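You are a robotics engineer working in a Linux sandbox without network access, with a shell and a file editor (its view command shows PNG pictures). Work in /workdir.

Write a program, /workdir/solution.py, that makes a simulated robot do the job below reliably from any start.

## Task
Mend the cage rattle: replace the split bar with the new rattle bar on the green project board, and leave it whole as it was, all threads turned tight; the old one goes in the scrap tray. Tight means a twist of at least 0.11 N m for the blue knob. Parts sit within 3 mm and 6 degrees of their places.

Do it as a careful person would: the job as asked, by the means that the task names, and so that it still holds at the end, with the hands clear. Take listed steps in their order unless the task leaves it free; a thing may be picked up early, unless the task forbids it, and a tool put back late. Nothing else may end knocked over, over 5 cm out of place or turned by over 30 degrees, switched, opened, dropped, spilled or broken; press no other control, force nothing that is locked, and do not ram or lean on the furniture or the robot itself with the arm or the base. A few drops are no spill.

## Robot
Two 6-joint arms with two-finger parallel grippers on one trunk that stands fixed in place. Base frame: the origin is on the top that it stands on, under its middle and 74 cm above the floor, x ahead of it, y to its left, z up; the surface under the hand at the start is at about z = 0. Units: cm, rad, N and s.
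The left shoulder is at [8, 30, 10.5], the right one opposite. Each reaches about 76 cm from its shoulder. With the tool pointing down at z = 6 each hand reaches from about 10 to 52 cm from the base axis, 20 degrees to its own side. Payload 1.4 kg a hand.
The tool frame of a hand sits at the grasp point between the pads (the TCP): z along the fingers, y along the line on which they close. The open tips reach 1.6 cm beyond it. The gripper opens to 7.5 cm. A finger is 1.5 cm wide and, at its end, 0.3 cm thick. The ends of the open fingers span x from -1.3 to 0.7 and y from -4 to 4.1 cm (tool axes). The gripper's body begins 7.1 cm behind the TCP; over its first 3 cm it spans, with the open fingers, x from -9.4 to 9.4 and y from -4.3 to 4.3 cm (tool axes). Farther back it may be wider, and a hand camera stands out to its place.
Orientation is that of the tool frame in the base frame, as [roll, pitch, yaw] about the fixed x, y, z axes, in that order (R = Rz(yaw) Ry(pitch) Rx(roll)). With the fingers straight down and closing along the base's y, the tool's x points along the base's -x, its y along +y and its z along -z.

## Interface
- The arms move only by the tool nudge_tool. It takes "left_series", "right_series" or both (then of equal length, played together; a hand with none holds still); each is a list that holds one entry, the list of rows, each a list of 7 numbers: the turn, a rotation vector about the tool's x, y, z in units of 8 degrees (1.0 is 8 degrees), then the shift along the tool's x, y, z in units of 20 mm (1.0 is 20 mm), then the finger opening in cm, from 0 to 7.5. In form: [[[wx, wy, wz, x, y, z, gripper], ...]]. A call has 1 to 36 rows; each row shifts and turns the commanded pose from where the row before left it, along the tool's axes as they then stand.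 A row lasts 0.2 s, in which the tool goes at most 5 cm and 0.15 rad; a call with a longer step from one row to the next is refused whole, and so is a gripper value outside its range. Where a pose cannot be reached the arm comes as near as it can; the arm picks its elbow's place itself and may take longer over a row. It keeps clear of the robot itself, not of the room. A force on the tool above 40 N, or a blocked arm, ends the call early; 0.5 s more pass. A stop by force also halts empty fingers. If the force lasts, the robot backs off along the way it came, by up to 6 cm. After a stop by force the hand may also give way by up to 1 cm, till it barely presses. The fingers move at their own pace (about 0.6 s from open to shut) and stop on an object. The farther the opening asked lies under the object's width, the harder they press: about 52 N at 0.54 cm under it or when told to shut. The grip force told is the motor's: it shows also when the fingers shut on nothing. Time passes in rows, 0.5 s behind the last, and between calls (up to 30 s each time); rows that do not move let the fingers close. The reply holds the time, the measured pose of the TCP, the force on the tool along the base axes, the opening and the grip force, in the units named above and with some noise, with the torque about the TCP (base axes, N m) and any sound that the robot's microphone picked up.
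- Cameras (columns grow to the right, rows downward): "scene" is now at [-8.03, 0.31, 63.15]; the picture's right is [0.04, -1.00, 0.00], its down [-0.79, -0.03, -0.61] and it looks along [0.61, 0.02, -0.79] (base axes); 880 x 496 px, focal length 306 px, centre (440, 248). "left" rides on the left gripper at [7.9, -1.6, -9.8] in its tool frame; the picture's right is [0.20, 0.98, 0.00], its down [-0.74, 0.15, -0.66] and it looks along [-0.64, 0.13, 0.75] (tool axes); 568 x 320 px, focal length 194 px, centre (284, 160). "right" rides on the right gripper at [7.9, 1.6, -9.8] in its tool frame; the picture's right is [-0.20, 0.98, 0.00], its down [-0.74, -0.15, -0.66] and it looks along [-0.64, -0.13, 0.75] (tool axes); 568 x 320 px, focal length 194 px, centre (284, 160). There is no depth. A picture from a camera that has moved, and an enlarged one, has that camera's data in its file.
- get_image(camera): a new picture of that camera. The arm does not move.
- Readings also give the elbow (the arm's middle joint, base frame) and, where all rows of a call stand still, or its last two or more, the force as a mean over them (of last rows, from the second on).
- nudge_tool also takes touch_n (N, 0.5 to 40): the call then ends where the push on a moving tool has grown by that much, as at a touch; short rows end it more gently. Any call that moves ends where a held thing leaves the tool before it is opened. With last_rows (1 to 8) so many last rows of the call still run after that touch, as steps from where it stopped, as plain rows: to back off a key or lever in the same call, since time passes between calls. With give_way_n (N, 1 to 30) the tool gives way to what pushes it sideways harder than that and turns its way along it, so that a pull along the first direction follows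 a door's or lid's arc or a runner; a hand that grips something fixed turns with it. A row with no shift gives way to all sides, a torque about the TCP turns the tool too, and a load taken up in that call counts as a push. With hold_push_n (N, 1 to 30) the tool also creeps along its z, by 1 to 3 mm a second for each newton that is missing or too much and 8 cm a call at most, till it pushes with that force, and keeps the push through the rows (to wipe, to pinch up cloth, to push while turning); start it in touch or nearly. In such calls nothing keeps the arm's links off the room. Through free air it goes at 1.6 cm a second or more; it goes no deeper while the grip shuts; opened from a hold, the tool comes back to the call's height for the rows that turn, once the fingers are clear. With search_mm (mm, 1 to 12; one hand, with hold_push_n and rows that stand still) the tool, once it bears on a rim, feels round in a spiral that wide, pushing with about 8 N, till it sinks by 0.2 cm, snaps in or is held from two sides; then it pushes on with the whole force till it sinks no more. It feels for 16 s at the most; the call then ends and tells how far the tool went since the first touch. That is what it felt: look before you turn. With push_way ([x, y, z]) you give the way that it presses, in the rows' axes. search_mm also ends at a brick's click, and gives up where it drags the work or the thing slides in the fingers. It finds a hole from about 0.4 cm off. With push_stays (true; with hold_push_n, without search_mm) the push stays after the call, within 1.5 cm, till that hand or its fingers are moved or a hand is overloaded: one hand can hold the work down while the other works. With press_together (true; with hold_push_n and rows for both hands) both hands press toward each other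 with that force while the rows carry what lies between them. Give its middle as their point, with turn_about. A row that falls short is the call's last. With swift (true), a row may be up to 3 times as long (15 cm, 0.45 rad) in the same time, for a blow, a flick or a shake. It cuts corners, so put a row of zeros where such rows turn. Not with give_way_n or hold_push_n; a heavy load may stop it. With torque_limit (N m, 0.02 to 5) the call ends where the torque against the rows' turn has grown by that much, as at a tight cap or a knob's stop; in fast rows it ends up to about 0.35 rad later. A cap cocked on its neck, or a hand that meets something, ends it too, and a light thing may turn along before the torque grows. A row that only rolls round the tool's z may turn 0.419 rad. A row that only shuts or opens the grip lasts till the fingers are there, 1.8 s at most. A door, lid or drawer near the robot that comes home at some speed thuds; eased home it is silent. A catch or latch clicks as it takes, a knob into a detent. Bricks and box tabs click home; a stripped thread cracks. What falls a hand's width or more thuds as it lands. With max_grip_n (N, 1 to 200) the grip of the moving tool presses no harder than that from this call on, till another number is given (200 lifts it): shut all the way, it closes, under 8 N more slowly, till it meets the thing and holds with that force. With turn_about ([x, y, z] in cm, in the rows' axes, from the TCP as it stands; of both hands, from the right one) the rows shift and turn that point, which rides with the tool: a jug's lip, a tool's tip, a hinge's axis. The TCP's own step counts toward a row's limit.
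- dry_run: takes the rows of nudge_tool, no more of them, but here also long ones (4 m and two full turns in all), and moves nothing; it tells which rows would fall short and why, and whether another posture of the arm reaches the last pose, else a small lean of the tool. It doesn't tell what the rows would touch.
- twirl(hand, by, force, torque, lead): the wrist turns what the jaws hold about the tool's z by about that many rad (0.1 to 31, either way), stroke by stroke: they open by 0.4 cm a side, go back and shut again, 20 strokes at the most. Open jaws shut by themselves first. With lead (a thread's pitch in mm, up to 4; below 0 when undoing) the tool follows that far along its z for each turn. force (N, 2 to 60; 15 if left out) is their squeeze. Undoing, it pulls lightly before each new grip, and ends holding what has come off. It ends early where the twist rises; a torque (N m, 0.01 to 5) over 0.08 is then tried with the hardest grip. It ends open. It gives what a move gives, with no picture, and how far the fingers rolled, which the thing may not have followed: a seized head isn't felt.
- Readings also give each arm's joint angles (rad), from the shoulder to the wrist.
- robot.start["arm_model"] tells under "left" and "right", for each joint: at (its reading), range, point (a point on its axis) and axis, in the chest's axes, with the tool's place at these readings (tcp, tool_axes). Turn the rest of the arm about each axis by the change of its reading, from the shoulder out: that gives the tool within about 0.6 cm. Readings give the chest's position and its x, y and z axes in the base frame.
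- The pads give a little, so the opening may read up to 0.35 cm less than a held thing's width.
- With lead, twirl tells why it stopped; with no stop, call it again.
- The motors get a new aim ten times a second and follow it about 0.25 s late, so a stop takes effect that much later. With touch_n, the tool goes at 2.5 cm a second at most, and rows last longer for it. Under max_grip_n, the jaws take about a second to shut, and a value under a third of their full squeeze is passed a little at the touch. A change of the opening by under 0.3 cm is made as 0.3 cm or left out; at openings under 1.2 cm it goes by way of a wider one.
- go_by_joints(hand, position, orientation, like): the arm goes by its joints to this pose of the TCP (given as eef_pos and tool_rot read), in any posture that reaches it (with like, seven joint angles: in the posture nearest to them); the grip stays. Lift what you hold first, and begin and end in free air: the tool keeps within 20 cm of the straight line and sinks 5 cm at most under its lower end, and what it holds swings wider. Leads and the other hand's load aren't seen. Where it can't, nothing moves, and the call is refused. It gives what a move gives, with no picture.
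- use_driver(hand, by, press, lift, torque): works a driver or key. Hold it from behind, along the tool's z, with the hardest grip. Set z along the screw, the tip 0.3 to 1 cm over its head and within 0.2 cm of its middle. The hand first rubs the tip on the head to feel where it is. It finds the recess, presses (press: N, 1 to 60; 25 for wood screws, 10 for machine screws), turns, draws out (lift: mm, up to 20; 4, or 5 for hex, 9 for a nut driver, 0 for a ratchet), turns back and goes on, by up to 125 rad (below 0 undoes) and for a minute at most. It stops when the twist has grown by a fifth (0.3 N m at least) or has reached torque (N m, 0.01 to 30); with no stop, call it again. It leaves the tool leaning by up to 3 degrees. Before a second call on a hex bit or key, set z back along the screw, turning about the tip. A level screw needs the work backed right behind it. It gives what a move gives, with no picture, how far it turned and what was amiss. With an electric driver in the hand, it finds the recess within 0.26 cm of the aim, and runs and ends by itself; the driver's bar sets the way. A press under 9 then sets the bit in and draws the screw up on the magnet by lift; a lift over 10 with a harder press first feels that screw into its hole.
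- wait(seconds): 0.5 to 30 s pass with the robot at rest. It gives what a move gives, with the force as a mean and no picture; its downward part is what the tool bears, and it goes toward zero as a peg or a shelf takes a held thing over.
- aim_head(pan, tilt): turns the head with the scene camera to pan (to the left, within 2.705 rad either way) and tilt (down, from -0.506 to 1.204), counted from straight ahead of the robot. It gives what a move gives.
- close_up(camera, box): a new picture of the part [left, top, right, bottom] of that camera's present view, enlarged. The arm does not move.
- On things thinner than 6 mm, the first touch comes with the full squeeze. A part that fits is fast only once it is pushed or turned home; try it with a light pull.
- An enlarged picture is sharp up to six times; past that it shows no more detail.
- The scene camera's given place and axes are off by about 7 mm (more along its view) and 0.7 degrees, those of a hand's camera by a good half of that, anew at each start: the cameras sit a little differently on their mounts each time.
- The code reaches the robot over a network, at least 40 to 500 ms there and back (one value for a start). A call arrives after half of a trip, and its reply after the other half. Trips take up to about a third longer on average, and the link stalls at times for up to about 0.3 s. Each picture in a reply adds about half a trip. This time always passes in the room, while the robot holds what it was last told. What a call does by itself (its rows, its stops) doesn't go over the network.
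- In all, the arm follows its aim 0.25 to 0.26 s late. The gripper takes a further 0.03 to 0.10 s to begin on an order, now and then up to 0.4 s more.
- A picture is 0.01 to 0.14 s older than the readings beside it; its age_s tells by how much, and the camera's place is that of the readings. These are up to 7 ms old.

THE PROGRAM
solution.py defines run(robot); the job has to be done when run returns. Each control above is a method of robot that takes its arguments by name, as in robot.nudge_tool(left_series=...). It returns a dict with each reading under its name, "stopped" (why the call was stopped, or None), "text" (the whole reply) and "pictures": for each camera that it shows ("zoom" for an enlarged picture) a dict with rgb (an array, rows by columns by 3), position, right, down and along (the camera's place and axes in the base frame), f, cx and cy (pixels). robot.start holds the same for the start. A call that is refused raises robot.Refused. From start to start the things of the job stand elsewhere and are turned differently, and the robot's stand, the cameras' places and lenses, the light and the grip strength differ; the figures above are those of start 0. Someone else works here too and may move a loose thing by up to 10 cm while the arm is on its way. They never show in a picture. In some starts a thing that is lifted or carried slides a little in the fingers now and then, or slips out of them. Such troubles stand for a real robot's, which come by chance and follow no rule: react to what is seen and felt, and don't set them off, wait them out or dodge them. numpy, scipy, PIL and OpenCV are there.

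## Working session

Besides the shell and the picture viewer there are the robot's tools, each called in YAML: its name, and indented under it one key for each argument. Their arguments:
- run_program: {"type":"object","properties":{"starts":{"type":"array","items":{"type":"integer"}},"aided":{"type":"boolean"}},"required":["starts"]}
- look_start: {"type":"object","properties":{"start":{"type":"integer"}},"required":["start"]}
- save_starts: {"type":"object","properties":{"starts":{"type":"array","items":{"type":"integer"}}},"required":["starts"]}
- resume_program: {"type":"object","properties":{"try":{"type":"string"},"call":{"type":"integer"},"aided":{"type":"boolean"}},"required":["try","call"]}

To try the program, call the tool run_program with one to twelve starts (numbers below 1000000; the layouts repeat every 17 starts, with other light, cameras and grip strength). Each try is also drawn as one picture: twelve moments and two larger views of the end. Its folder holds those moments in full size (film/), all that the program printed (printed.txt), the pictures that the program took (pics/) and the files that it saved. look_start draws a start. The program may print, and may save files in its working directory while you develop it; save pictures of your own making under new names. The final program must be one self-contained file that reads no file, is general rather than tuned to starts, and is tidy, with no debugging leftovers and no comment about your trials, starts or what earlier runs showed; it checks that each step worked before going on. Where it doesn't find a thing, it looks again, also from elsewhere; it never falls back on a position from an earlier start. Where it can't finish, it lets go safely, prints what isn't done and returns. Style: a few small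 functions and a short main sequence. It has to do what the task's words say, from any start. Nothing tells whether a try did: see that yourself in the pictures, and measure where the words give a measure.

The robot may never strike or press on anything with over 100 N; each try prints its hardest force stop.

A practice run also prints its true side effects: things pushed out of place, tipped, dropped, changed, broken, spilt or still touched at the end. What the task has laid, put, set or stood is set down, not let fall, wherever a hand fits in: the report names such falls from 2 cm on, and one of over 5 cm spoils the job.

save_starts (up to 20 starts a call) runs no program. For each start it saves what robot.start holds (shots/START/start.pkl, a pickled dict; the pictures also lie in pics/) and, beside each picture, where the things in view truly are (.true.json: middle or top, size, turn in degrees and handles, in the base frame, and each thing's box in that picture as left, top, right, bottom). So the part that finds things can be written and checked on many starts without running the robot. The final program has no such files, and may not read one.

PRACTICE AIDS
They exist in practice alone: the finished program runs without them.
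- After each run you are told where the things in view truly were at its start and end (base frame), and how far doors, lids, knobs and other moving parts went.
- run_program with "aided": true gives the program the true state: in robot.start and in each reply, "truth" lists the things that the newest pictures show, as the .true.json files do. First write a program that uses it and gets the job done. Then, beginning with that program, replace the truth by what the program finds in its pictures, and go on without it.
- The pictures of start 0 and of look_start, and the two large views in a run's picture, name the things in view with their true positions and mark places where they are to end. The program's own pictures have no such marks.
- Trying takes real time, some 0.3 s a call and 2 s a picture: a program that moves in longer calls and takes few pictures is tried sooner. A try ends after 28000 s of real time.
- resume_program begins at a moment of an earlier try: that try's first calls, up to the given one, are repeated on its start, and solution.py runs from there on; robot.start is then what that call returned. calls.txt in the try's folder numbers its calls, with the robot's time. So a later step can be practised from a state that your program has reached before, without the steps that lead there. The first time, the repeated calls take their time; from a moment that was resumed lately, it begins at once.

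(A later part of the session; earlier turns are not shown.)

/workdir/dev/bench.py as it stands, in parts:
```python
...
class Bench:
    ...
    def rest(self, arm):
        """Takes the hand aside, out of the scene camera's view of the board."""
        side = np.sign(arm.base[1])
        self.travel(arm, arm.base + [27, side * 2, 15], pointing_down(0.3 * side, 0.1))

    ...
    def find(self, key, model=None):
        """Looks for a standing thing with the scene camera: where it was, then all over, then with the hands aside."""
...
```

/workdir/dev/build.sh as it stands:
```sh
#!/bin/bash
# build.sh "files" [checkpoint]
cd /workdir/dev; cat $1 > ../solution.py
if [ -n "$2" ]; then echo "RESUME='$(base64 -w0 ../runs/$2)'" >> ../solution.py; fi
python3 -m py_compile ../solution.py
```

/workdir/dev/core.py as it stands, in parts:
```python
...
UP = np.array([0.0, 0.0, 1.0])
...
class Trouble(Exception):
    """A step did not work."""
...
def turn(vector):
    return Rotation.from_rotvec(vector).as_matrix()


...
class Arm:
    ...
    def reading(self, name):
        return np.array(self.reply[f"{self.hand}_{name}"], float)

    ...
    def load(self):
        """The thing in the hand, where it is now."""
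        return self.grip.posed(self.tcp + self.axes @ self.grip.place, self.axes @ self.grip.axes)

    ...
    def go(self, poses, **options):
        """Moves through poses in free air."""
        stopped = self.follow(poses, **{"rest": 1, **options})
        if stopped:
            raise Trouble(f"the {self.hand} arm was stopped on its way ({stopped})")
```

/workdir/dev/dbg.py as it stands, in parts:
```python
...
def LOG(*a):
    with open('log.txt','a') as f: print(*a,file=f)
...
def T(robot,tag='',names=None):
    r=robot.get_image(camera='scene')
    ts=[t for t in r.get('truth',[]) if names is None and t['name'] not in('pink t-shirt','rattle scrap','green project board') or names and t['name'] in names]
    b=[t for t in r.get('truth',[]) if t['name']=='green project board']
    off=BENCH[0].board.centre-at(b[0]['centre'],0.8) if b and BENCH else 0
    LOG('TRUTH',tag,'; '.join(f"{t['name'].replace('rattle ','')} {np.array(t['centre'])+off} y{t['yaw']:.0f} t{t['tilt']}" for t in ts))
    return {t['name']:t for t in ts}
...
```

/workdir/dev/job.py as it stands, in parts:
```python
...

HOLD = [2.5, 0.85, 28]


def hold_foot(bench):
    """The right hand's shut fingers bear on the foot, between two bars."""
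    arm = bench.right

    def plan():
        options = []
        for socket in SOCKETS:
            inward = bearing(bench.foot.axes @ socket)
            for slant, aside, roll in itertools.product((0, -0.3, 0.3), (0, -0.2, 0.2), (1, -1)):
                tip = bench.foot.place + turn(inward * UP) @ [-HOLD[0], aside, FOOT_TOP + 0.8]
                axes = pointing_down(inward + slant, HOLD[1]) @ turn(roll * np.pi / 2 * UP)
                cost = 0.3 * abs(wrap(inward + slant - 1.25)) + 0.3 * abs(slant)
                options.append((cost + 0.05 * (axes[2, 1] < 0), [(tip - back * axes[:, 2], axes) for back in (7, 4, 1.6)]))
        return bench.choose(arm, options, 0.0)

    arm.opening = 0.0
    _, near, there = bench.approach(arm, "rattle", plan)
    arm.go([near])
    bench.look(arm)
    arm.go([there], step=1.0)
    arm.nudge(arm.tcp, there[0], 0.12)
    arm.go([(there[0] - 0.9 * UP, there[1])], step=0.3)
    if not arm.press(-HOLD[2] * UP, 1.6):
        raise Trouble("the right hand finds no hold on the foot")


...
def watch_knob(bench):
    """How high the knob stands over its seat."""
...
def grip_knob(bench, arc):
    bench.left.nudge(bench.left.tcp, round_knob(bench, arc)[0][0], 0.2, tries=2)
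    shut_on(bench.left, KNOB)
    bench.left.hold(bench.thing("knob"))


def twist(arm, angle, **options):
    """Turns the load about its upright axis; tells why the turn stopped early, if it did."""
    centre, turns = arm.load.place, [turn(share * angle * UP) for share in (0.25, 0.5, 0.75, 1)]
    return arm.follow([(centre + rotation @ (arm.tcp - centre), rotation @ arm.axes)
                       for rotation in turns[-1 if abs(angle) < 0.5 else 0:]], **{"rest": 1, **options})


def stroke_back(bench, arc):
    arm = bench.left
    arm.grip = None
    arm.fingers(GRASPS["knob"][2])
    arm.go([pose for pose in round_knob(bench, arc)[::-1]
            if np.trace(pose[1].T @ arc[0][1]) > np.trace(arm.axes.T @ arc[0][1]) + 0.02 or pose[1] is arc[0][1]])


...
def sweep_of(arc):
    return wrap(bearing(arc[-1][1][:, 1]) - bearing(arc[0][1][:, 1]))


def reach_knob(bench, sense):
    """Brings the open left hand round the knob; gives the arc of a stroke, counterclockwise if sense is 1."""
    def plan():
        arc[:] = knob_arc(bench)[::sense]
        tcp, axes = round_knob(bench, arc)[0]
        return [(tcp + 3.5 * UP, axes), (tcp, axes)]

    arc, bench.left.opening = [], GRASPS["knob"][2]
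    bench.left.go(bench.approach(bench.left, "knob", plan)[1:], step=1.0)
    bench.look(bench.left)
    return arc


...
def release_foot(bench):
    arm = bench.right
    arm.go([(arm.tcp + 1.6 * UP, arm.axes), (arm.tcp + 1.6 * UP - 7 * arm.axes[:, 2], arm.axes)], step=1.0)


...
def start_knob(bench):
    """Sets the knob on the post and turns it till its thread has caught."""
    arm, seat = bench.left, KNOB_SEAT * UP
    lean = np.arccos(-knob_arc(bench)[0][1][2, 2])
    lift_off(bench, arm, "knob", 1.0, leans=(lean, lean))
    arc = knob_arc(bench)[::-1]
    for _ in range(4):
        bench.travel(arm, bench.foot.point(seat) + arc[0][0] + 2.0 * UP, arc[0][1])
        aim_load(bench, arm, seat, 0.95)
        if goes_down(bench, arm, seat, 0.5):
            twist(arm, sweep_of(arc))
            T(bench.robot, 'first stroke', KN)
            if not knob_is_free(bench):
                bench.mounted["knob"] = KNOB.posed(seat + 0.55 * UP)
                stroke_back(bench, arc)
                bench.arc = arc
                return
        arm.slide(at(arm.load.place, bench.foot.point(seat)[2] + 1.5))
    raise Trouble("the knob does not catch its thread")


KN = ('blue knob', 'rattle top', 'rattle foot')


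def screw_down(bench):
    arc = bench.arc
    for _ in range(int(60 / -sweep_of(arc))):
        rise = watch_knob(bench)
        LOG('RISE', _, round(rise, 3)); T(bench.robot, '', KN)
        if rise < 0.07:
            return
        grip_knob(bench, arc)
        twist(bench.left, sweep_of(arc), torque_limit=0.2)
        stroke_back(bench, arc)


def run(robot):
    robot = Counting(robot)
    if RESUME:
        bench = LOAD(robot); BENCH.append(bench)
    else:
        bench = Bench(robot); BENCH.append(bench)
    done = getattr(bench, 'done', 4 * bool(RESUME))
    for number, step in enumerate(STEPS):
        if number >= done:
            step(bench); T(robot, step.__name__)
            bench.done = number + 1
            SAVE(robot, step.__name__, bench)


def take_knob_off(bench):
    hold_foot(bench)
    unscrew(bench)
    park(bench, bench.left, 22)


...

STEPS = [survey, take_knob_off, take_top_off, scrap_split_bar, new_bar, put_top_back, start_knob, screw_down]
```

```bash
cd /workdir; grep -E "^l t|RISE" runs/039_start2/log.txt | cut -c1-170 | tail -75
```

```text
l t 848.4 p [32.85 32.01 15.23] yaw 17 z [0.1  0.03] F [-0.7 -0.3  1.6] M [0.06 0.06 0.06] w 4.36 0.0   
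l t 874.7 p [36.94  2.48 15.41] yaw 18 z [0.28 0.09] F [-5.   4.2 -2.3] M [-0.08  0.01 -0.04] w 4.36 0.0   
l t 877.0 p [37.08  2.68 11.83] yaw 19 z [0.28 0.11] F [ 4.1 -4.1  0.9] M [-0.04  0.07  0.  ] w 4.36 0.0   
RISE 0.04959901463070082
l t 879.6 p [37.1   2.56 11.91] yaw 19 z [0.28 0.1 ] F [ 4.5 -4.4  3.3] M [ 0.23  0.16 -0.04] w 2.53 36.6 {'max_grip_n': 40}  
l t 884.0 p [37.24  3.02 11.88] yaw -78 z [ 0.06 -0.28] F [-1.9  1.7 -0.2] M [0.04 0.2  0.04] w 2.53 35.7   
l t 885.0 p [37.28  2.97 11.94] yaw -78 z [ 0.06 -0.29] F [-3.6  3.  -1.7] M [ 0.02 -0.05  0.04] w 4.43 0.0   
l t 889.5 p [36.79  2.64 11.92] yaw 19 z [0.27 0.11] F [-4.5  4.3 -1.9] M [-0.05 -0.01 -0.02] w 4.43 0.0   
RISE 0.03487850734078357
l t 891.9 p [36.77  2.68 11.9 ] yaw 20 z [0.26 0.12] F [-3.8  5.1 -3.2] M [-0.03  0.03 -0.05] w 4.43 0.2   
l t 893.2 p [36.77  2.56 12.02] yaw 20 z [0.26 0.12] F [-2.4  1.8 -0.6] M [-0.01  0.03 -0.01] w 4.43 0.0   
l t 894.7 p [36.93  2.54 12.02] yaw 19 z [0.27 0.11] F [-3.4  1.7  0.4] M [-0.03 -0.01 -0.05] w 2.52 36.7 {'max_grip_n': 40}  
l t 896.4 p [36.88  2.6  12.02] yaw 14 z [0.28 0.09] F [ 3.  -2.8  4.8] M [-0.15 -0.18  0.04] w 2.52 36.2   
l t 898.3 p [36.87  2.65 12.02] yaw 8 z [0.28 0.06] F [ 2.5 -3.   5. ] M [-0.13 -0.14  0.08] w 2.52 36.1   
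l t 900.3 p [36.9   2.78 12.03] yaw 2 z [0.29 0.03] F [ 2.3 -2.8  4.8] M [ 0.03 -0.1   0.04] w 2.52 36.5   
l t 902.3 p [36.85  2.75 12.07] yaw -4 z [0.28 0.  ] F [ 2.6 -1.9  3.2] M [-0.12 -0.09  0.08] w 2.52 36.4   
l t 904.2 p [36.85  2.86 12.  ] yaw -9 z [ 0.29 -0.03] F [-3.2  2.8 -0.3] M [-0.02 -0.03  0.06] w 2.52 36.0   
l t 906.2 p [36.89  2.89 12.03] yaw -15 z [ 0.28 -0.05] F [-3.7  2.   0.1] M [-0.06 -0.07  0.08] w 2.52 36.2   
l t 908.2 p [36.8   2.87 12.05] yaw -21 z [ 0.28 -0.09] F [ 2.6 -2.7  4.5] M [-0.03  0.1   0.09] w 2.52 36.6   
l t 909.5 p [37.09  2.62 12.1 ] yaw -21 z [ 0.28 -0.1 ] F [-1.3 -0.3 -0.4] M [0.04 0.06 0.08] w 4.42 0.0   
l t 912.0 p [37.08  2.37 12.14] yaw 19 z [0.29 0.1 ] F [-3.2  3.1 -1.9] M [-0.04 -0.03 -0.04] w 4.42 0.1   
RISE 0.02258515310901643
l t 914.9 p [36.96  2.46 12.14] yaw 19 z [0.28 0.1 ] F [-2.4  3.5  0.2] M [-0.1  -0.02  0.  ] w 2.52 35.7 {'max_grip_n': 40}  
l t 916.6 p [36.95  2.5  12.18] yaw 13 z [0.29 0.07] F [ 2.2 -1.7  4.1] M [-0.08 -0.04  0.06] w 2.52 35.7   
l t 918.6 p [36.95  2.6  12.16] yaw 7 z [0.3  0.04] F [ 3.  -3.   4.7] M [-0.06  0.09  0.11] w 2.52 35.8   
l t 920.6 p [37.    2.67 12.21] yaw 2 z [0.3  0.02] F [ 2.4 -3.3  3.8] M [-0.03 -0.06  0.12] w 2.52 35.8   
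l t 922.5 p [36.92  2.58 12.2 ] yaw -4 z [ 0.3  -0.01] F [0.7 0.  0.8] M [-0.05  0.02  0.14] w 2.52 35.5   
l t 924.5 p [37.    2.73 12.2 ] yaw -10 z [ 0.3  -0.05] F [ 2.3 -2.   2.8] M [-0.05 -0.01  0.17] w 2.52 35.9   
l t 926.5 p [36.95  2.7  12.17] yaw -15 z [ 0.3  -0.07] F [ 2.4 -1.2  6.5] M [-0.06  0.06  0.19] w 2.52 36.4   
l t 928.5 p [37.01  2.76 12.19] yaw -21 z [ 0.29 -0.1 ] F [ 2.9 -1.9  4.8] M [-0.08  0.05  0.22] w 2.52 35.5   
l t 929.8 p [37.28  2.49 12.13] yaw -22 z [ 0.29 -0.12] F [ 2.5 -1.5  1.5] M [0.01 0.03 0.06] w 4.42 0.1   
l t 932.3 p [36.89  2.5  12.  ] yaw 19 z [0.28 0.1 ] F [-3.7  3.8 -1.7] M [-0.03 -0.02 -0.04] w 4.42 0.1   
RISE 0.008795646786921907
l t 934.7 p [37.1   2.47 12.01] yaw 19 z [0.28 0.11] F [-4.6  3.9 -2.7] M [-0.04  0.03  0.03] w 4.42 0.1   
l t 936.2 p [37.03  2.46 11.97] yaw 19 z [0.28 0.11] F [-3.3  1.6 -0.1] M [-0.07  0.03  0.02] w 2.62 37.4 {'max_grip_n': 40}  
l t 937.9 p [37.02  2.52 11.97] yaw 14 z [0.29 0.09] F [ 2.4 -2.2  5.1] M [-0.12 -0.09  0.15] w 2.61 36.6   
l t 940.1 p [37.05  2.59 11.97] yaw 7 z [0.3  0.05] F [-4.5  2.6  0.1] M [-0.03 -0.03  0.14] w 2.61 36.3   
l t 942.1 p [37.04  2.66 11.97] yaw 2 z [0.3  0.02] F [ 3. -3.  6.] M [-0.07 -0.03  0.23] w 2.61 36.3   
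l t 944.1 p [36.98  2.64 12.02] yaw -4 z [ 0.3  -0.01] F [ 3.3 -1.6  4.4] M [-0.11 -0.04  0.3 ] w 2.61 36.3   
l t 946.0 p [37.01  2.73 12.  ] yaw -10 z [ 0.3  -0.04] F [ 2.9 -3.4  5.9] M [ 0.01 -0.02  0.34] w 2.61 36.3   
l t 948.0 p [37.05  2.75 12.05] yaw -15 z [ 0.29 -0.07] F [ 2.  -1.8  2.8] M [-0.06  0.    0.35] w 2.61 36.4   
l t 950.0 p [37.06  2.76 12.  ] yaw -21 z [ 0.29 -0.1 ] F [-4.2  3.4 -0.5] M [0.02 0.02 0.42] w 2.61 36.3   
l t 951.4 p [37.15  2.67 12.03] yaw -23 z [ 0.29 -0.11] F [-4.4  3.8 -2. ] M [ 0.09 -0.02  0.01] w 4.41 0.1   
l t 953.9 p [37.15  2.35 11.95] yaw 19 z [0.28 0.09] F [-3.5  3.9 -2.1] M [-0.06  0.02 -0.07] w 4.41 0.0   
```

```bash
cd /workdir/dev; cp job.py job_v4.py; python3 - <<'EOF'
s=open('job.py').read()
s=s.replace("HOLD = [2.5, 0.85, 28]\n\n\n","")
s=s.replace("-HOLD[0], aside","-2.5, aside").replace("slant, HOLD[1])","slant, 0.85)").replace("-HOLD[2] * UP","-28 * UP")
s=s.replace("                bench.arc = arc\n                return\n","                return arc\n")
i=s.index("KN = (");j=s.index("def run(robot)")
s=s[:i]+'''KN = ('blue knob', 'rattle top', 'rattle foot')


def snug(arm, limit):
    """Turns the knob on in short steps; True once the twist that the wrist feels has passed limit."""
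    centre, tcp, axes = arm.load.place, arm.tcp, arm.axes
    for angle in np.arange(1, 9) * -0.1:
        arm.go([(centre + turn(angle * UP) @ (tcp - centre), turn(angle * UP) @ axes)], rest=3)
        LOG('SNUG', arm.reading("moment")[2], round(limit, 2))
        if arm.reading("moment")[2] > limit:
            return True
    return False


def screw_down(bench, arc):
    """Runs the knob down in long strokes, then tightens it in short steps."""
    arm, idle, close = bench.left, [], False
    for _ in range(int(80 / -sweep_of(arc))):
        rise = watch_knob(bench)
        LOG('RISE', _, round(rise, 3)); T(bench.robot, 'stroke', KN)
        grip_knob(bench, arc)
        if close or rise < 0.06:
            tight = snug(arm, np.median(idle or [0.1]) + 0.23)
        else:
            tight, close = False, twist(arm, sweep_of(arc), torque_limit=0.17) and rise < 0.15
            idle.append(arm.reading("moment")[2])
        stroke_back(bench, arc)
        if tight and watch_knob(bench) < 0.12:
            arm.go([(arm.tcp + 3.5 * UP, arm.axes)], step=1.0)
            return
    raise Trouble("the knob does not get tight")


'''+s[j:]
s=s.replace("STEPS = [survey, take_knob_off, take_top_off, scrap_split_bar, new_bar, put_top_back, start_knob, screw_down]",'''def put_knob_back(bench):
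    screw_down(bench, start_knob(bench))


def finish(bench):
    bench.rest(bench.left)
    release_foot(bench)
    bench.rest(bench.right)
    bench.find("rattle")


STEPS = [survey, take_knob_off, take_top_off, scrap_split_bar, new_bar, put_top_back, put_knob_back, finish]''')
open('job.py','w').write(s)
EOF
./build.sh "core.py see.py bench.py dbg.py job.py"
```

```text
(no output)
```

run_program:
  starts: [0,1,2,10,12,13,14,15]
  aided: true

```text
start 0: the program crashed; ended at 29 s after 28 calls; force stops 0; side effects: rattle foot is still touched; picture: runs/040_start0/film.png
truly, at the start (base frame, cm): rattle bar middle [26.3, 3.6, 4.8], turned 90.0 degrees; rattle bar middle [26.3, 0.4, 4.8], turned 90.0 degrees; rattle bar middle [28.5, 15.0, 4.4], turned 90.0 degrees; rattle top middle [28.5, 2.0, 8.7], turned 90.0 degrees; blue knob middle [28.5, 2.0, 11.1], turned 90.0 degrees; rattle scrap top [28.5, -12.5, 1.2], turned 90.0 degrees; scrap tray middle [28.5, -12.5, 1.9], turned 90.0 degrees; rattle foot middle [28.5, 2.0, 5.7], turned 90.0 degrees; green project board middle [28.5, 2.0, 1.2], turned 90.0 degrees; pink t-shirt middle [13.9, 50.7, 3.2], its own corners (two of the hem, then the upper outer ends) [[24.1, 53.4, 0.2], [15.2, 54.9, 0.1], [6.6, 57.9, 0.3], [17.7, 41.4, 0.1]], the middle of its top edge [4.3, 47.3, 0.9], 23% lying open
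truly, at the end (base frame, cm): red rattle ring middle [28.5, 2.0, 2.9], turned 90.0 degrees; yellow rattle ring middle [28.5, 2.0, 4.4], turned 90.0 degrees; rattle bar middle [29.3, 4.6, 4.7], turned 90.0 degrees; rattle bar middle [26.3, 3.6, 4.7], turned 90.0 degrees; rattle bar middle [26.3, 0.4, 4.7], turned 90.0 degrees; rattle bar middle [29.3, -0.6, 4.7], turned 90.0 degrees; rattle bar middle [28.5, 15.0, 4.3], turned 90.0 degrees; rattle top middle [28.5, 2.0, 8.6], turned 90.0 degrees; blue knob middle [28.5, 2.0, 11.1], turned 90.0 degrees; rattle scrap top [28.5, -12.5, 1.2], turned 90.0 degrees; rattle foot middle [28.5, 2.0, 5.7], turned 90.0 degrees; green project board middle [28.5, 2.0, 1.2], turned 90.0 degrees; scrap tray middle [28.5, -12.5, 1.9], turned 90.0 degrees; pink t-shirt middle [13.9, 50.7, 3.2], its own corners (two of the hem, then the upper outer ends) [[24.1, 53.4, 0.2], [15.2, 54.9, 0.1], [6.6, 57.9, 0.3], [17.7, 41.4, 0.1]], the middle of its top edge [4.3, 47.3, 0.9], 23% lying open
Traceback (most recent call last):
  File "solution.py", line 1314, in run
    step(bench); T(robot, step.__name__)
    ~~~~^^^^^^^
  File "solution.py", line 1320, in take_knob_off
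    hold_foot(bench)
    ~~~~~~~~~^^^^^^^
  File "solution.py", line 978, in hold_foot
    raise Trouble("the right hand finds no hold on the foot")
<run_path>.Trouble: the right hand finds no hold on the foot

start 1: the program crashed; ended at 1148 s after 599 calls; force stops 0; side effects: rattle foot is still touched; rattle knob is still touched; picture: runs/040_start1/film.png
truly, at the start (base frame, cm): rattle bar middle [31.3, -1.4, 4.8], turned 90.0 degrees; rattle bar middle [31.3, -4.6, 4.8], turned 90.0 degrees; rattle bar middle [33.5, 10.0, 4.4], turned 90.0 degrees; rattle top middle [33.5, -3.0, 8.7], turned 90.0 degrees; blue knob middle [33.5, -3.0, 11.1], turned 90.0 degrees; rattle scrap top [33.5, -17.5, 1.2], turned 90.0 degrees; scrap tray middle [33.5, -17.5, 1.9], turned 90.0 degrees; pink t-shirt middle [18.9, 45.7, 3.2], its own corners (two of the hem, then the upper outer ends) [[29.1, 48.4, 0.2], [20.2, 49.9, 0.1], [11.6, 52.9, 0.3], [22.7, 36.4, 0.1]], the middle of its top edge [9.3, 42.3, 0.9], 23% lying open; rattle foot middle [33.5, -3.0, 5.7], turned 90.0 degrees; green project board middle [33.5, -3.0, 1.2], turned 90.0 degrees
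truly, at the end (base frame, cm): red rattle ring middle [36.8, -6.0, 2.9], turned -33.0 degrees; yellow rattle ring middle [36.9, -6.0, 4.4], turned -33.0 degrees; rattle bar middle [38.5, -8.2, 4.7], turned -33.0 degrees; rattle bar middle [39.3, -5.1, 4.7], turned -36.0 degrees; rattle bar middle [36.7, -3.4, 4.7], turned -35.0 degrees; rattle bar middle [34.2, -5.4, 4.7], turned -33.0 degrees; rattle bar middle [35.3, -8.3, 4.7], turned -90.0 degrees; rattle top middle [36.8, -6.1, 8.6], turned 38.0 degrees; blue knob middle [36.8, -6.1, 11.1], turned 39.0 degrees; split bar middle [33.6, -17.5, 1.7], turned 114.0 degrees; green project board middle [34.0, -3.0, 1.2], turned 90.0 degrees; rattle foot middle [36.8, -6.1, 5.7], turned -33.0 degrees; scrap tray middle [34.0, -17.4, 1.8], turned 90.0 degrees
Traceback (most recent call last):
  File "solution.py", line 1314, in run
    step(bench); T(robot, step.__name__)
    ~~~~^^^^^^^
  File "solution.py", line 1347, in put_knob_back
    screw_down(bench, start_knob(bench))
    ~~~~~~~~~~^^^^^^^^^^^^^^^^^^^^^^^^^^
  File "solution.py", line 1290, in screw_down
    rise = watch_knob(bench)
  File "solution.py", line 1001, in watch_knob
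    raise Trouble("the knob is not on the rattle")
<run_path>.Trouble: the knob is not on the rattle

start 2: the program crashed; ended at 596 s after 383 calls; force stops 1, the hardest at 40 N; side effects: rattle foot is still touched; rattle knob is still touched; picture: runs/040_start2/film.png
truly, at the start (base frame, cm): red rattle ring middle [38.5, 2.0, 3.0], turned 90.0 degrees; rattle bar middle [39.3, 4.6, 4.8], turned 90.0 degrees; rattle bar middle [36.3, 3.6, 4.8], turned 90.0 degrees; rattle bar middle [36.3, 0.4, 4.8], turned 90.0 degrees; rattle bar middle [38.5, 15.0, 4.4], turned 90.0 degrees; rattle top middle [38.5, 2.0, 8.7], turned 90.0 degrees; blue knob middle [38.5, 2.0, 11.1], turned 90.0 degrees; rattle scrap top [38.5, -12.5, 1.2], turned 90.0 degrees; scrap tray middle [38.5, -12.5, 1.9], turned 90.0 degrees; pink t-shirt middle [23.9, 50.7, 3.2], its own corners (two of the hem, then the upper outer ends) [[34.1, 53.4, 0.2], [25.2, 54.9, 0.1], [16.6, 57.9, 0.3], [27.7, 41.4, 0.1]], the middle of its top edge [14.3, 47.3, 0.9], 23% lying open; rattle foot middle [38.5, 2.0, 5.7], turned 90.0 degrees; green project board middle [38.5, 2.0, 1.2], turned 90.0 degrees
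truly, at the end (base frame, cm): red rattle ring middle [39.2, 1.9, 2.9], turned 90.0 degrees; yellow rattle ring middle [39.2, 1.9, 4.4], turned 90.0 degrees; rattle bar middle [39.9, 4.5, 4.7], turned 92.0 degrees; rattle bar middle [36.9, 3.5, 4.7], turned 93.0 degrees; rattle bar middle [37.0, 0.3, 4.7], turned 90.0 degrees; rattle bar middle [40.0, -0.6, 4.7], turned 91.0 degrees; rattle bar middle [41.8, 2.1, 4.7], turned 111.0 degrees; rattle top middle [39.1, 2.0, 8.6], turned 164.0 degrees; blue knob middle [39.2, 2.0, 11.8], turned 84.0 degrees; split bar middle [38.6, -12.8, 1.7], turned 120.0 degrees; rattle scrap top [38.7, -12.5, 1.2], turned 90.0 degrees; rattle foot middle [39.1, 2.0, 5.7], turned 92.0 degrees; green project board middle [38.8, 2.0, 1.2], turned 90.0 degrees; scrap tray middle [38.7, -12.5, 1.9], turned 90.0 degrees
Traceback (most recent call last):
  File "solution.py", line 1314, in run
    step(bench); T(robot, step.__name__)
    ~~~~^^^^^^^
  File "solution.py", line 1347, in put_knob_back
    screw_down(bench, start_knob(bench))
                      ~~~~~~~~~~^^^^^^^
  File "solution.py", line 1261, in start_knob
    if goes_down(bench, arm, seat, 0.5):
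       ~~~~~~~~~^^^^^^^^^^^^^^^^^^^^^^^
  File "solution.py", line 1194, in goes_down
    arm.slide(bench.foot.point(seat) + (height - 0.15) * UP, stride=0.25, force=6)
    ~~~~~~~~~^^^^^^^^^^^^^^^^^^^^^^^^^^^^^^^^^^^^^^^^^^^^^^^^^^^^^^^^^^^^^^^^^^^^^
  File "solution.py", line 371, in slide
    self.go([(self.load.place + way - axes @ self.grip.place, axes)], step=0.6)
    ~~~~~~~^^^^^^^^^^^^^^^^^^^^^^^^^^^^^^^^^^^^^^^^^^^^^^^^^^^^^^^^^^^^^^^^^^^^
  File "solution.py", line 446, in go
    raise Trouble(f"the {self.hand} arm was stopped on its way ({stopped})")
<run_path>.Trouble: the left arm was stopped on its way (stopped in row 3 (right hand): the force on the tool passed its limit at 40 N (the readings are from after the stop); the commanded pose is now the measured one)

start 10: the program ran to its end; ended at 966 s after 661 calls; force stops 0; side effects: none; picture: runs/040_start10/film.png
truly, at the start (base frame, cm): rattle bar middle [31.3, -1.4, 4.8], turned 90.0 degrees; rattle bar middle [31.3, -4.6, 4.8], turned 90.0 degrees; rattle bar middle [33.5, 10.0, 4.4], turned 90.0 degrees; rattle top middle [33.5, -3.0, 8.7], turned 90.0 degrees; blue knob middle [33.5, -3.0, 11.1], turned 90.0 degrees; rattle scrap top [33.5, -17.5, 1.2], turned 90.0 degrees; scrap tray middle [33.5, -17.5, 1.9], turned 90.0 degrees; pink t-shirt middle [18.9, 45.7, 3.2], its own corners (two of the hem, then the upper outer ends) [[29.1, 48.4, 0.2], [20.2, 49.9, 0.1], [11.6, 52.9, 0.3], [22.7, 36.4, 0.1]], the middle of its top edge [9.3, 42.3, 0.9], 23% lying open; rattle foot middle [33.5, -3.0, 5.7], turned 90.0 degrees; green project board middle [33.5, -3.0, 1.2], turned 90.0 degrees
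truly, at the end (base frame, cm): red rattle ring middle [34.3, -3.1, 3.0], turned 89.0 degrees; rattle bar middle [35.3, -0.5, 4.8], turned 90.0 degrees; rattle bar middle [32.2, -1.4, 4.8], turned 90.0 degrees; rattle bar middle [32.2, -4.6, 4.8], turned 90.0 degrees; rattle bar middle [35.2, -5.6, 4.8], turned 91.0 degrees; rattle top middle [34.4, -3.0, 8.7], turned 160.0 degrees; blue knob middle [34.4, -3.0, 11.1], turned 154.0 degrees; split bar middle [33.6, -17.7, 1.7], turned 116.0 degrees; rattle scrap top [34.0, -17.5, 1.2], turned 90.0 degrees; scrap tray middle [34.0, -17.5, 1.9], turned 90.0 degrees; pink t-shirt middle [18.9, 45.7, 3.2], its own corners (two of the hem, then the upper outer ends) [[29.1, 48.4, 0.2], [20.2, 49.9, 0.1], [11.6, 52.9, 0.3], [22.7, 36.4, 0.1]], the middle of its top edge [9.3, 42.3, 0.9], 23% lying open; rattle foot middle [34.4, -3.0, 5.7], turned 89.0 degrees; green project board middle [33.9, -3.1, 1.2], turned 90.0 degrees

start 12: the program ran to its end; ended at 1005 s after 586 calls; force stops 0; side effects: none; picture: runs/040_start12/film.png
truly, at the start (base frame, cm): red rattle ring middle [38.5, 2.0, 3.0], turned 90.0 degrees; rattle bar middle [39.3, 4.6, 4.8], turned 90.0 degrees; rattle bar middle [36.3, 3.6, 4.8], turned 90.0 degrees; rattle bar middle [36.3, 0.4, 4.8], turned 90.0 degrees; rattle bar middle [39.3, -0.6, 4.8], turned 90.0 degrees; rattle bar middle [38.5, 15.0, 4.4], turned 90.0 degrees; rattle top middle [38.5, 2.0, 8.7], turned 90.0 degrees; blue knob middle [38.5, 2.0, 11.1], turned 90.0 degrees; rattle scrap top [38.5, -12.5, 1.2], turned 90.0 degrees; scrap tray middle [38.5, -12.5, 1.9], turned 90.0 degrees; pink t-shirt middle [23.9, 50.7, 3.2], its own corners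 (two of the hem, then the upper outer ends) [[34.1, 53.4, 0.2], [25.2, 54.9, 0.1], [16.6, 57.9, 0.3], [27.7, 41.4, 0.1]], the middle of its top edge [14.3, 47.3, 0.9], 23% lying open; rattle foot middle [38.5, 2.0, 5.7], turned 90.0 degrees; green project board middle [38.5, 2.0, 1.2], turned 90.0 degrees
truly, at the end (base frame, cm): red rattle ring middle [39.8, 1.3, 3.0], turned 85.0 degrees; yellow rattle ring middle [39.8, 1.3, 4.5], turned 85.0 degrees; rattle bar middle [40.9, 3.9, 4.8], turned 83.0 degrees; rattle bar middle [37.8, 3.2, 4.8], turned 84.0 degrees; rattle bar middle [37.6, 0.0, 4.8], turned 83.0 degrees; rattle bar middle [40.5, -1.2, 4.8], turned 83.0 degrees; rattle top middle [39.9, 1.4, 8.7], turned 85.0 degrees; blue knob middle [39.9, 1.4, 11.1], turned 136.0 degrees; split bar middle [38.8, -12.9, 1.7], turned 120.0 degrees; rattle scrap top [39.1, -12.7, 1.2], turned 90.0 degrees; scrap tray middle [39.1, -12.7, 1.9], turned 90.0 degrees; pink t-shirt middle [23.9, 50.7, 3.2], its own corners (two of the hem, then the upper outer ends) [[34.1, 53.4, 0.2], [25.2, 54.9, 0.1], [16.6, 57.9, 0.3], [27.7, 41.4, 0.1]], the middle of its top edge [14.3, 47.3, 0.9], 23% lying open; green project board middle [39.1, 1.8, 1.2], turned 90.0 degrees; rattle foot middle [39.9, 1.4, 5.7], turned 85.0 degrees

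start 13: the program ran to its end; ended at 959 s after 576 calls; force stops 0; side effects: none; picture: runs/040_start13/film.png
truly, at the start (base frame, cm): red rattle ring middle [38.5, 2.0, 3.0], turned 90.0 degrees; rattle bar middle [39.3, 4.6, 4.8], turned 90.0 degrees; rattle bar middle [36.3, 3.6, 4.8], turned 90.0 degrees; rattle bar middle [36.3, 0.4, 4.8], turned 90.0 degrees; rattle bar middle [38.5, 15.0, 4.4], turned 90.0 degrees; rattle top middle [38.5, 2.0, 8.7], turned 90.0 degrees; blue knob middle [38.5, 2.0, 11.1], turned 90.0 degrees; rattle scrap top [38.5, -12.5, 1.2], turned 90.0 degrees; scrap tray middle [38.5, -12.5, 1.9], turned 90.0 degrees; pink t-shirt middle [23.9, 50.7, 3.2], its own corners (two of the hem, then the upper outer ends) [[34.1, 53.4, 0.2], [25.2, 54.9, 0.1], [16.6, 57.9, 0.3], [27.7, 41.4, 0.1]], the middle of its top edge [14.3, 47.3, 0.9], 23% lying open; rattle foot middle [38.5, 2.0, 5.7], turned 90.0 degrees; green project board middle [38.5, 2.0, 1.2], turned 90.0 degrees
truly, at the end (base frame, cm): red rattle ring middle [39.2, 1.9, 3.0], turned 88.0 degrees; yellow rattle ring middle [39.2, 1.9, 4.5], turned 88.0 degrees; rattle bar middle [40.2, 4.3, 4.8], turned 84.0 degrees; rattle bar middle [37.2, 3.5, 4.8], turned 84.0 degrees; rattle bar middle [37.0, 0.4, 4.8], turned 86.0 degrees; rattle bar middle [40.0, -0.8, 4.8], turned 86.0 degrees; rattle top middle [39.3, 1.8, 8.7], turned 87.0 degrees; blue knob middle [39.3, 1.8, 11.1], turned 140.0 degrees; split bar middle [38.5, -12.9, 1.7], turned 119.0 degrees; rattle scrap top [38.8, -12.6, 1.2], turned 90.0 degrees; scrap tray middle [38.8, -12.6, 1.9], turned 90.0 degrees; pink t-shirt middle [23.9, 50.7, 3.2], its own corners (two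 of the hem, then the upper outer ends) [[34.1, 53.4, 0.2], [25.2, 54.9, 0.1], [16.6, 57.9, 0.3], [27.7, 41.4, 0.1]], the middle of its top edge [14.3, 47.3, 0.9], 23% lying open; rattle foot middle [39.3, 1.8, 5.7], turned 88.0 degrees; green project board middle [38.8, 1.9, 1.2], turned 90.0 degrees; coloured pencil middle [-8.1, -51.1, 9.0], turned 20.0 degrees

start 14: the program crashed; ended at 506 s after 332 calls; force stops 0; side effects: rattle foot is still touched; picture: runs/040_start14/film.png
truly, at the start (base frame, cm): red rattle ring middle [38.5, 2.0, 3.0], turned 90.0 degrees; rattle bar middle [36.3, 3.6, 4.8], turned 90.0 degrees; rattle bar middle [36.3, 0.4, 4.8], turned 90.0 degrees; rattle bar middle [38.5, 15.0, 4.4], turned 90.0 degrees; rattle top middle [38.5, 2.0, 8.7], turned 90.0 degrees; blue knob middle [38.5, 2.0, 11.1], turned 90.0 degrees; rattle scrap top [38.5, -12.5, 1.2], turned 90.0 degrees; scrap tray middle [38.5, -12.5, 1.9], turned 90.0 degrees; pink t-shirt middle [23.9, 50.7, 3.2], its own corners (two of the hem, then the upper outer ends) [[34.1, 53.4, 0.2], [25.2, 54.9, 0.1], [16.6, 57.9, 0.3], [27.7, 41.4, 0.1]], the middle of its top edge [14.3, 47.3, 0.9], 23% lying open; rattle foot middle [38.5, 2.0, 5.7], turned 90.0 degrees; green project board middle [38.5, 2.0, 1.2], turned 90.0 degrees
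truly, at the end (base frame, cm): red rattle ring middle [38.8, 1.8, 2.9], turned 91.0 degrees; yellow rattle ring middle [38.8, 1.8, 4.4], turned 91.0 degrees; rattle bar middle [39.6, 4.4, 4.7], turned 90.0 degrees; rattle bar middle [36.6, 3.4, 4.7], turned 90.0 degrees; rattle bar middle [36.6, 0.2, 4.7], turned 91.0 degrees; rattle bar middle [39.7, -0.7, 4.7], turned 90.0 degrees; rattle bar middle [41.5, 1.9, 4.7], turned 93.0 degrees; rattle top middle [31.9, 11.5, 2.1], turned 161.0 degrees; blue knob middle [28.4, 22.3, 1.9], turned 79.0 degrees; split bar middle [38.2, -12.9, 1.7], turned 119.0 degrees; rattle scrap top [38.6, -12.6, 1.2], turned 90.0 degrees; rattle foot middle [38.8, 1.8, 5.7], turned 91.0 degrees; green project board middle [38.7, 1.9, 1.2], turned 90.0 degrees; scrap tray middle [38.6, -12.6, 1.9], turned 90.0 degrees; pink t-shirt middle [23.9, 50.7, 3.2], its own corners (two of the hem, then the upper outer ends) [[34.1, 53.4, 0.2], [25.2, 54.9, 0.1], [16.6, 57.9, 0.3], [27.7, 41.4, 0.1]], the middle of its top edge [14.3, 47.3, 0.9], 23% lying open
Traceback (most recent call last):
  File "solution.py", line 1314, in run
    step(bench); T(robot, step.__name__)
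    ~~~~^^^^^^^
  File "solution.py", line 1343, in put_top_back
    seat_top(bench)
    ~~~~~~~~^^^^^^^
  File "solution.py", line 1231, in seat_top
    bench.travel(arm, tcp, axes)
    ~~~~~~~~~~~~^^^^^^^^^^^^^^^^
  File "solution.py", line 720, in travel
    arm.go([arm.eased(at(point, max(height, point[2])), facing) for point, facing in ends] + [(tcp, axes)])
    ~~~~~~^^^^^^^^^^^^^^^^^^^^^^^^^^^^^^^^^^^^^^^^^^^^^^^^^^^^^^^^^^^^^^^^^^^^^^^^^^^^^^^^^^^^^^^^^^^^^^^^^
  File "solution.py", line 446, in go
    raise Trouble(f"the {self.hand} arm was stopped on its way ({stopped})")
<run_path>.Trouble: the left arm was stopped on its way (stopped in row 6 (left hand): the held thing left the tool; the commanded pose is now the measured one)

start 15: the program crashed; ended at 348 s after 207 calls; force stops 0; side effects: none; picture: runs/040_start15/film.png
truly, at the start (base frame, cm): red rattle ring middle [38.5, 2.0, 3.0], turned 90.0 degrees; rattle bar middle [36.3, 3.6, 4.8], turned 90.0 degrees; rattle bar middle [36.3, 0.4, 4.8], turned 90.0 degrees; rattle bar middle [38.5, 15.0, 4.4], turned 90.0 degrees; rattle top middle [38.5, 2.0, 8.7], turned 90.0 degrees; blue knob middle [38.5, 2.0, 11.1], turned 90.0 degrees; rattle scrap top [38.5, -12.5, 1.2], turned 90.0 degrees; scrap tray middle [38.5, -12.5, 1.9], turned 90.0 degrees; pink t-shirt middle [23.9, 50.7, 3.2], its own corners (two of the hem, then the upper outer ends) [[34.1, 53.4, 0.2], [25.2, 54.9, 0.1], [16.6, 57.9, 0.3], [27.7, 41.4, 0.1]], the middle of its top edge [14.3, 47.3, 0.9], 23% lying open; rattle foot middle [38.5, 2.0, 5.7], turned 90.0 degrees; green project board middle [38.5, 2.0, 1.2], turned 90.0 degrees
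truly, at the end (base frame, cm): red rattle ring middle [38.1, 1.9, 3.0], turned 89.0 degrees; yellow rattle ring middle [38.1, 1.9, 4.5], turned 89.0 degrees; rattle bar middle [39.0, 4.4, 4.8], turned 89.0 degrees; rattle bar middle [36.0, 3.5, 4.8], turned 89.0 degrees; rattle bar middle [36.0, 0.3, 4.8], turned 89.0 degrees; rattle bar middle [39.0, -0.7, 4.8], turned 89.0 degrees; rattle bar middle [38.3, 14.9, 4.4], turned 90.0 degrees; rattle top middle [30.0, 10.5, 2.1], turned 176.0 degrees; blue knob middle [27.8, 19.8, 1.9], turned 44.0 degrees; split bar middle [40.9, 1.9, 4.8], turned 90.0 degrees; rattle scrap top [38.3, -12.6, 1.2], turned 90.0 degrees; scrap tray middle [38.3, -12.6, 1.9], turned 90.0 degrees; rattle foot middle [38.2, 1.9, 5.7], turned 89.0 degrees; green project board middle [38.3, 1.9, 1.2], turned 90.0 degrees; pink t-shirt middle [23.9, 50.7, 3.2], its own corners (two of the hem, then the upper outer ends) [[34.1, 53.4, 0.2], [25.2, 54.9, 0.1], [16.6, 57.9, 0.3], [27.7, 41.4, 0.1]], the middle of its top edge [14.3, 47.3, 0.9], 23% lying open
Traceback (most recent call last):
  File "solution.py", line 1314, in run
    step(bench); T(robot, step.__name__)
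    ~~~~^^^^^^^
  File "solution.py", line 1333, in scrap_split_bar
    scrap(bench, spot_split_bar(bench))
                 ~~~~~~~~~~~~~~^^^^^^^
  File "solution.py", line 1118, in spot_split_bar
    raise Trouble("the split bar cannot be told from the others")
<run_path>.Trouble: the split bar cannot be told from the others
```

View /workdir/runs/040_start10/film.png

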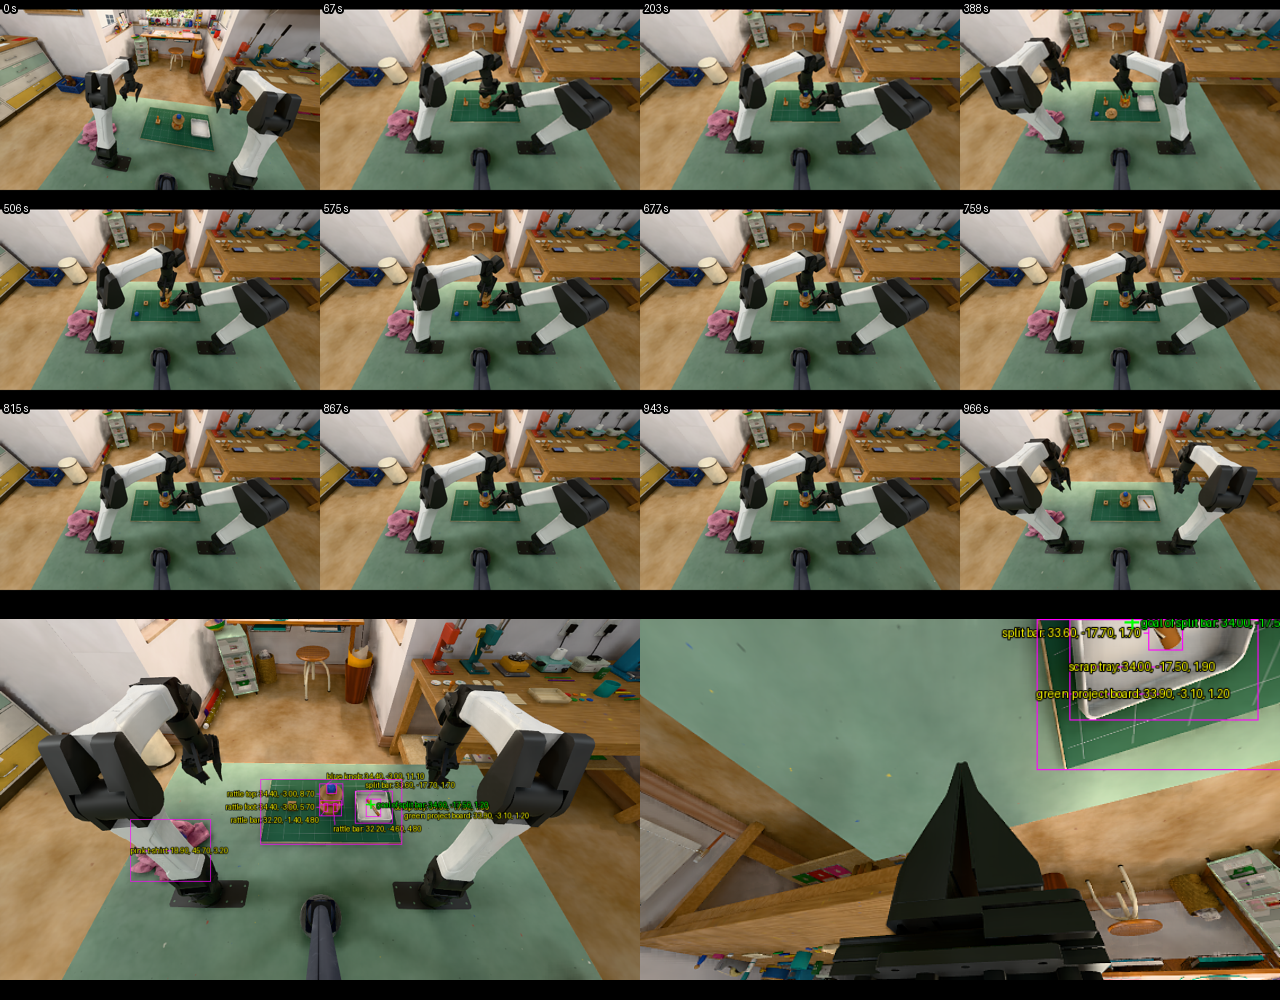

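```bash
cd /workdir; for s in 10 12 13 1; do echo == $s; grep -E "^(RISE|SNUG)" runs/040_start$s/log.txt | tail -32 | awk '{printf "%s%s ", ($1=="RISE"?"\nR":""), ($1=="RISE"?$3:$2)} END{print $3}' | tr '\n' '|'; echo; done; echo; tail -22 runs/040_start0/log.txt | grep -v -E "register" | sed -E 's/  */ /g' | cut -c1-260; cat runs/040_start10/printed.txt | tail -5; ls runs/040_start10
```

```text
== 10
0.09 |R0.031 0.05 0.04 0.06 0.06 0.08 0.08 0.07 0.07 |R0.026 0.08 0.05 0.1 0.05 0.07 0.06 0.07 0.1 |R0.015 0.06 0.09 0.12 0.14 0.18 0.17 0.21 0.22 |R0.01 0.26 0.3 0.34 0.3|
== 12
0.06 0.06 0.03 0.05 0.04 |R0.018 0.06 0.08 0.08 0.1 0.06 0.06 0.09 0.06 |R0.014 0.06 0.13 0.06 0.13 0.12 0.12 0.15 0.2 |R0.005 0.15 0.16 0.22 0.27 0.31 0.25 0.31 0.32 0.31|
== 13
0.01 0.07 0.02 0.1 0.06 0.05 |R0.023 0.07 0.06 0.06 0.05 0.04 0.06 0.07 0.1 |R0.019 0.1 0.05 0.08 0.07 0.11 0.09 0.12 0.2 |R0.005 0.12 0.13 0.2 0.19 0.18 0.18 0.32 0.29|
== 1
0.11 0.09 0.21 0.23 0.25 |R0.006 0.14 0.16 0.13 0.16 0.13 0.16 0.23 0.15 |R0.002 0.26 0.19 0.13 0.17 0.18 0.28 0.19 0.19 |R0.01 0.21 0.11 0.12 0.14 0.25 0.19 0.25 0.19 0.28|

r t 13.7 p [23.19 -3.63 7.49] yaw -35 z [0.44 0.6 ] F [1.4 0.1 1.7] M [-0.04 0.03 0.05] w 0.0 38.9 
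 lag [ 2.2 1.9 0. 4.76 -18.65 3.86 10.34] miss [ 0.04 -0.13 -0.13]
 refresh rattle [26.97 3.18 0.8 ] d [-0.01 0.02 0. ] yaw -72.1 tilt 0.0 share 0.78
r t 15.5 p [24.54 -1.66 5.58] yaw -35 z [0.44 0.61] F [-2.8 -1.8 0. ] M [-0.07 0.07 -0.08] w 0.0 38.9 
 lag [ -2.26 1.59 -0. -4.28 -1.73 -16.7 -9.27] miss [ 0.09 -0.02 -0.06]
r t 17.4 p [25.6 -0.02 4.16] yaw -36 z [0.44 0.62] F [-1.9 -2.7 0.6] M [-0.05 0.03 0.01] w 0.0 39.2 
 lag [ 1.51 -1.41 0. -0.36 1.43 -5.76 3.89] miss [0.11 0.15 0.1 ]
 nudge [-0.11 -0.15 -0.1 ]
r t 18.6 p [25.63 -0. 4.27] yaw -36 z [0.44 0.62] F [ 2.6 2.4 -1.1] M [-0.05 0.05 0.01] w 0.0 38.7 
 lag [-1.29 -2.54 0. 5.66 -4.52 -9.39 1.48] miss [0.12 0.15 0.2 ]
 nudge [-0.14 -0.17 -0.21]
r t 19.8 p [25.56 -0.16 4.09] yaw -36 z [0.44 0.62] F [ 0.9 0.7 -2.6] M [ 0. -0.01 -0.06] w 0.0 39.1 
 lag [ 1.61 -3.77 0. 0.33 13.55 -5.93 -7.01] miss [ 0.05 -0.02 0. ]
 nudge [-0.07 -0.01 -0.03]
r t 21.6 p [25.56 -0.02 3.31] yaw -36 z [0.44 0.62] F [-0.7 -1.9 2. ] M [ 0.03 -0.01 -0.01] w 0.0 39.0 
 lag [ 0.22 1.66 -0. 1.12 4.09 11.1 -13.27] miss [0.07 0.15 0.15]
r t 23.8 p [25.4 -0.46 2.7 ] yaw -35 z [0.43 0.6 ] F [-1.4 -1.8 12.6] M [ 0.08 -0.15 -0.08] w 0.0 39.1 
r t 26.1 p [25.05 -0.95 1.93] yaw -36 z [0.42 0.58] F [ 4.1 6.6 15.4] M [ 0.3 -0.24 0.02] w 0.0 38.5 
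r t 27.6 p [24.85 -0.89 1.82] yaw -35 z [0.42 0.58] F [ 1.6 0. 22.7] M [ 0.38 -0.26 0.07] w 0.0 38.9 
r t 28.9 p [25.56 -0.33 2.94] yaw -36 z [0.44 0.6 ] F [-0.1 -1.3 5.9] M [ 0.01 -0.05 -0.02] w 0.0 38.6 stopped in row 4 (right hand): the arm was blocked; the commanded pose is now the measured one ['stops so far: 1', 'stopped in row 4 (right hand): the arm wa
calls.txt
ck_finish.pkl
ck_new_bar.pkl
ck_put_knob_back.pkl
ck_put_top_back.pkl
ck_scrap_split_bar.pkl
ck_survey.pkl
ck_take_knob_off.pkl
ck_take_top_off.pkl
film
film.png
log.txt
pics
printed.txt
solution.py
```

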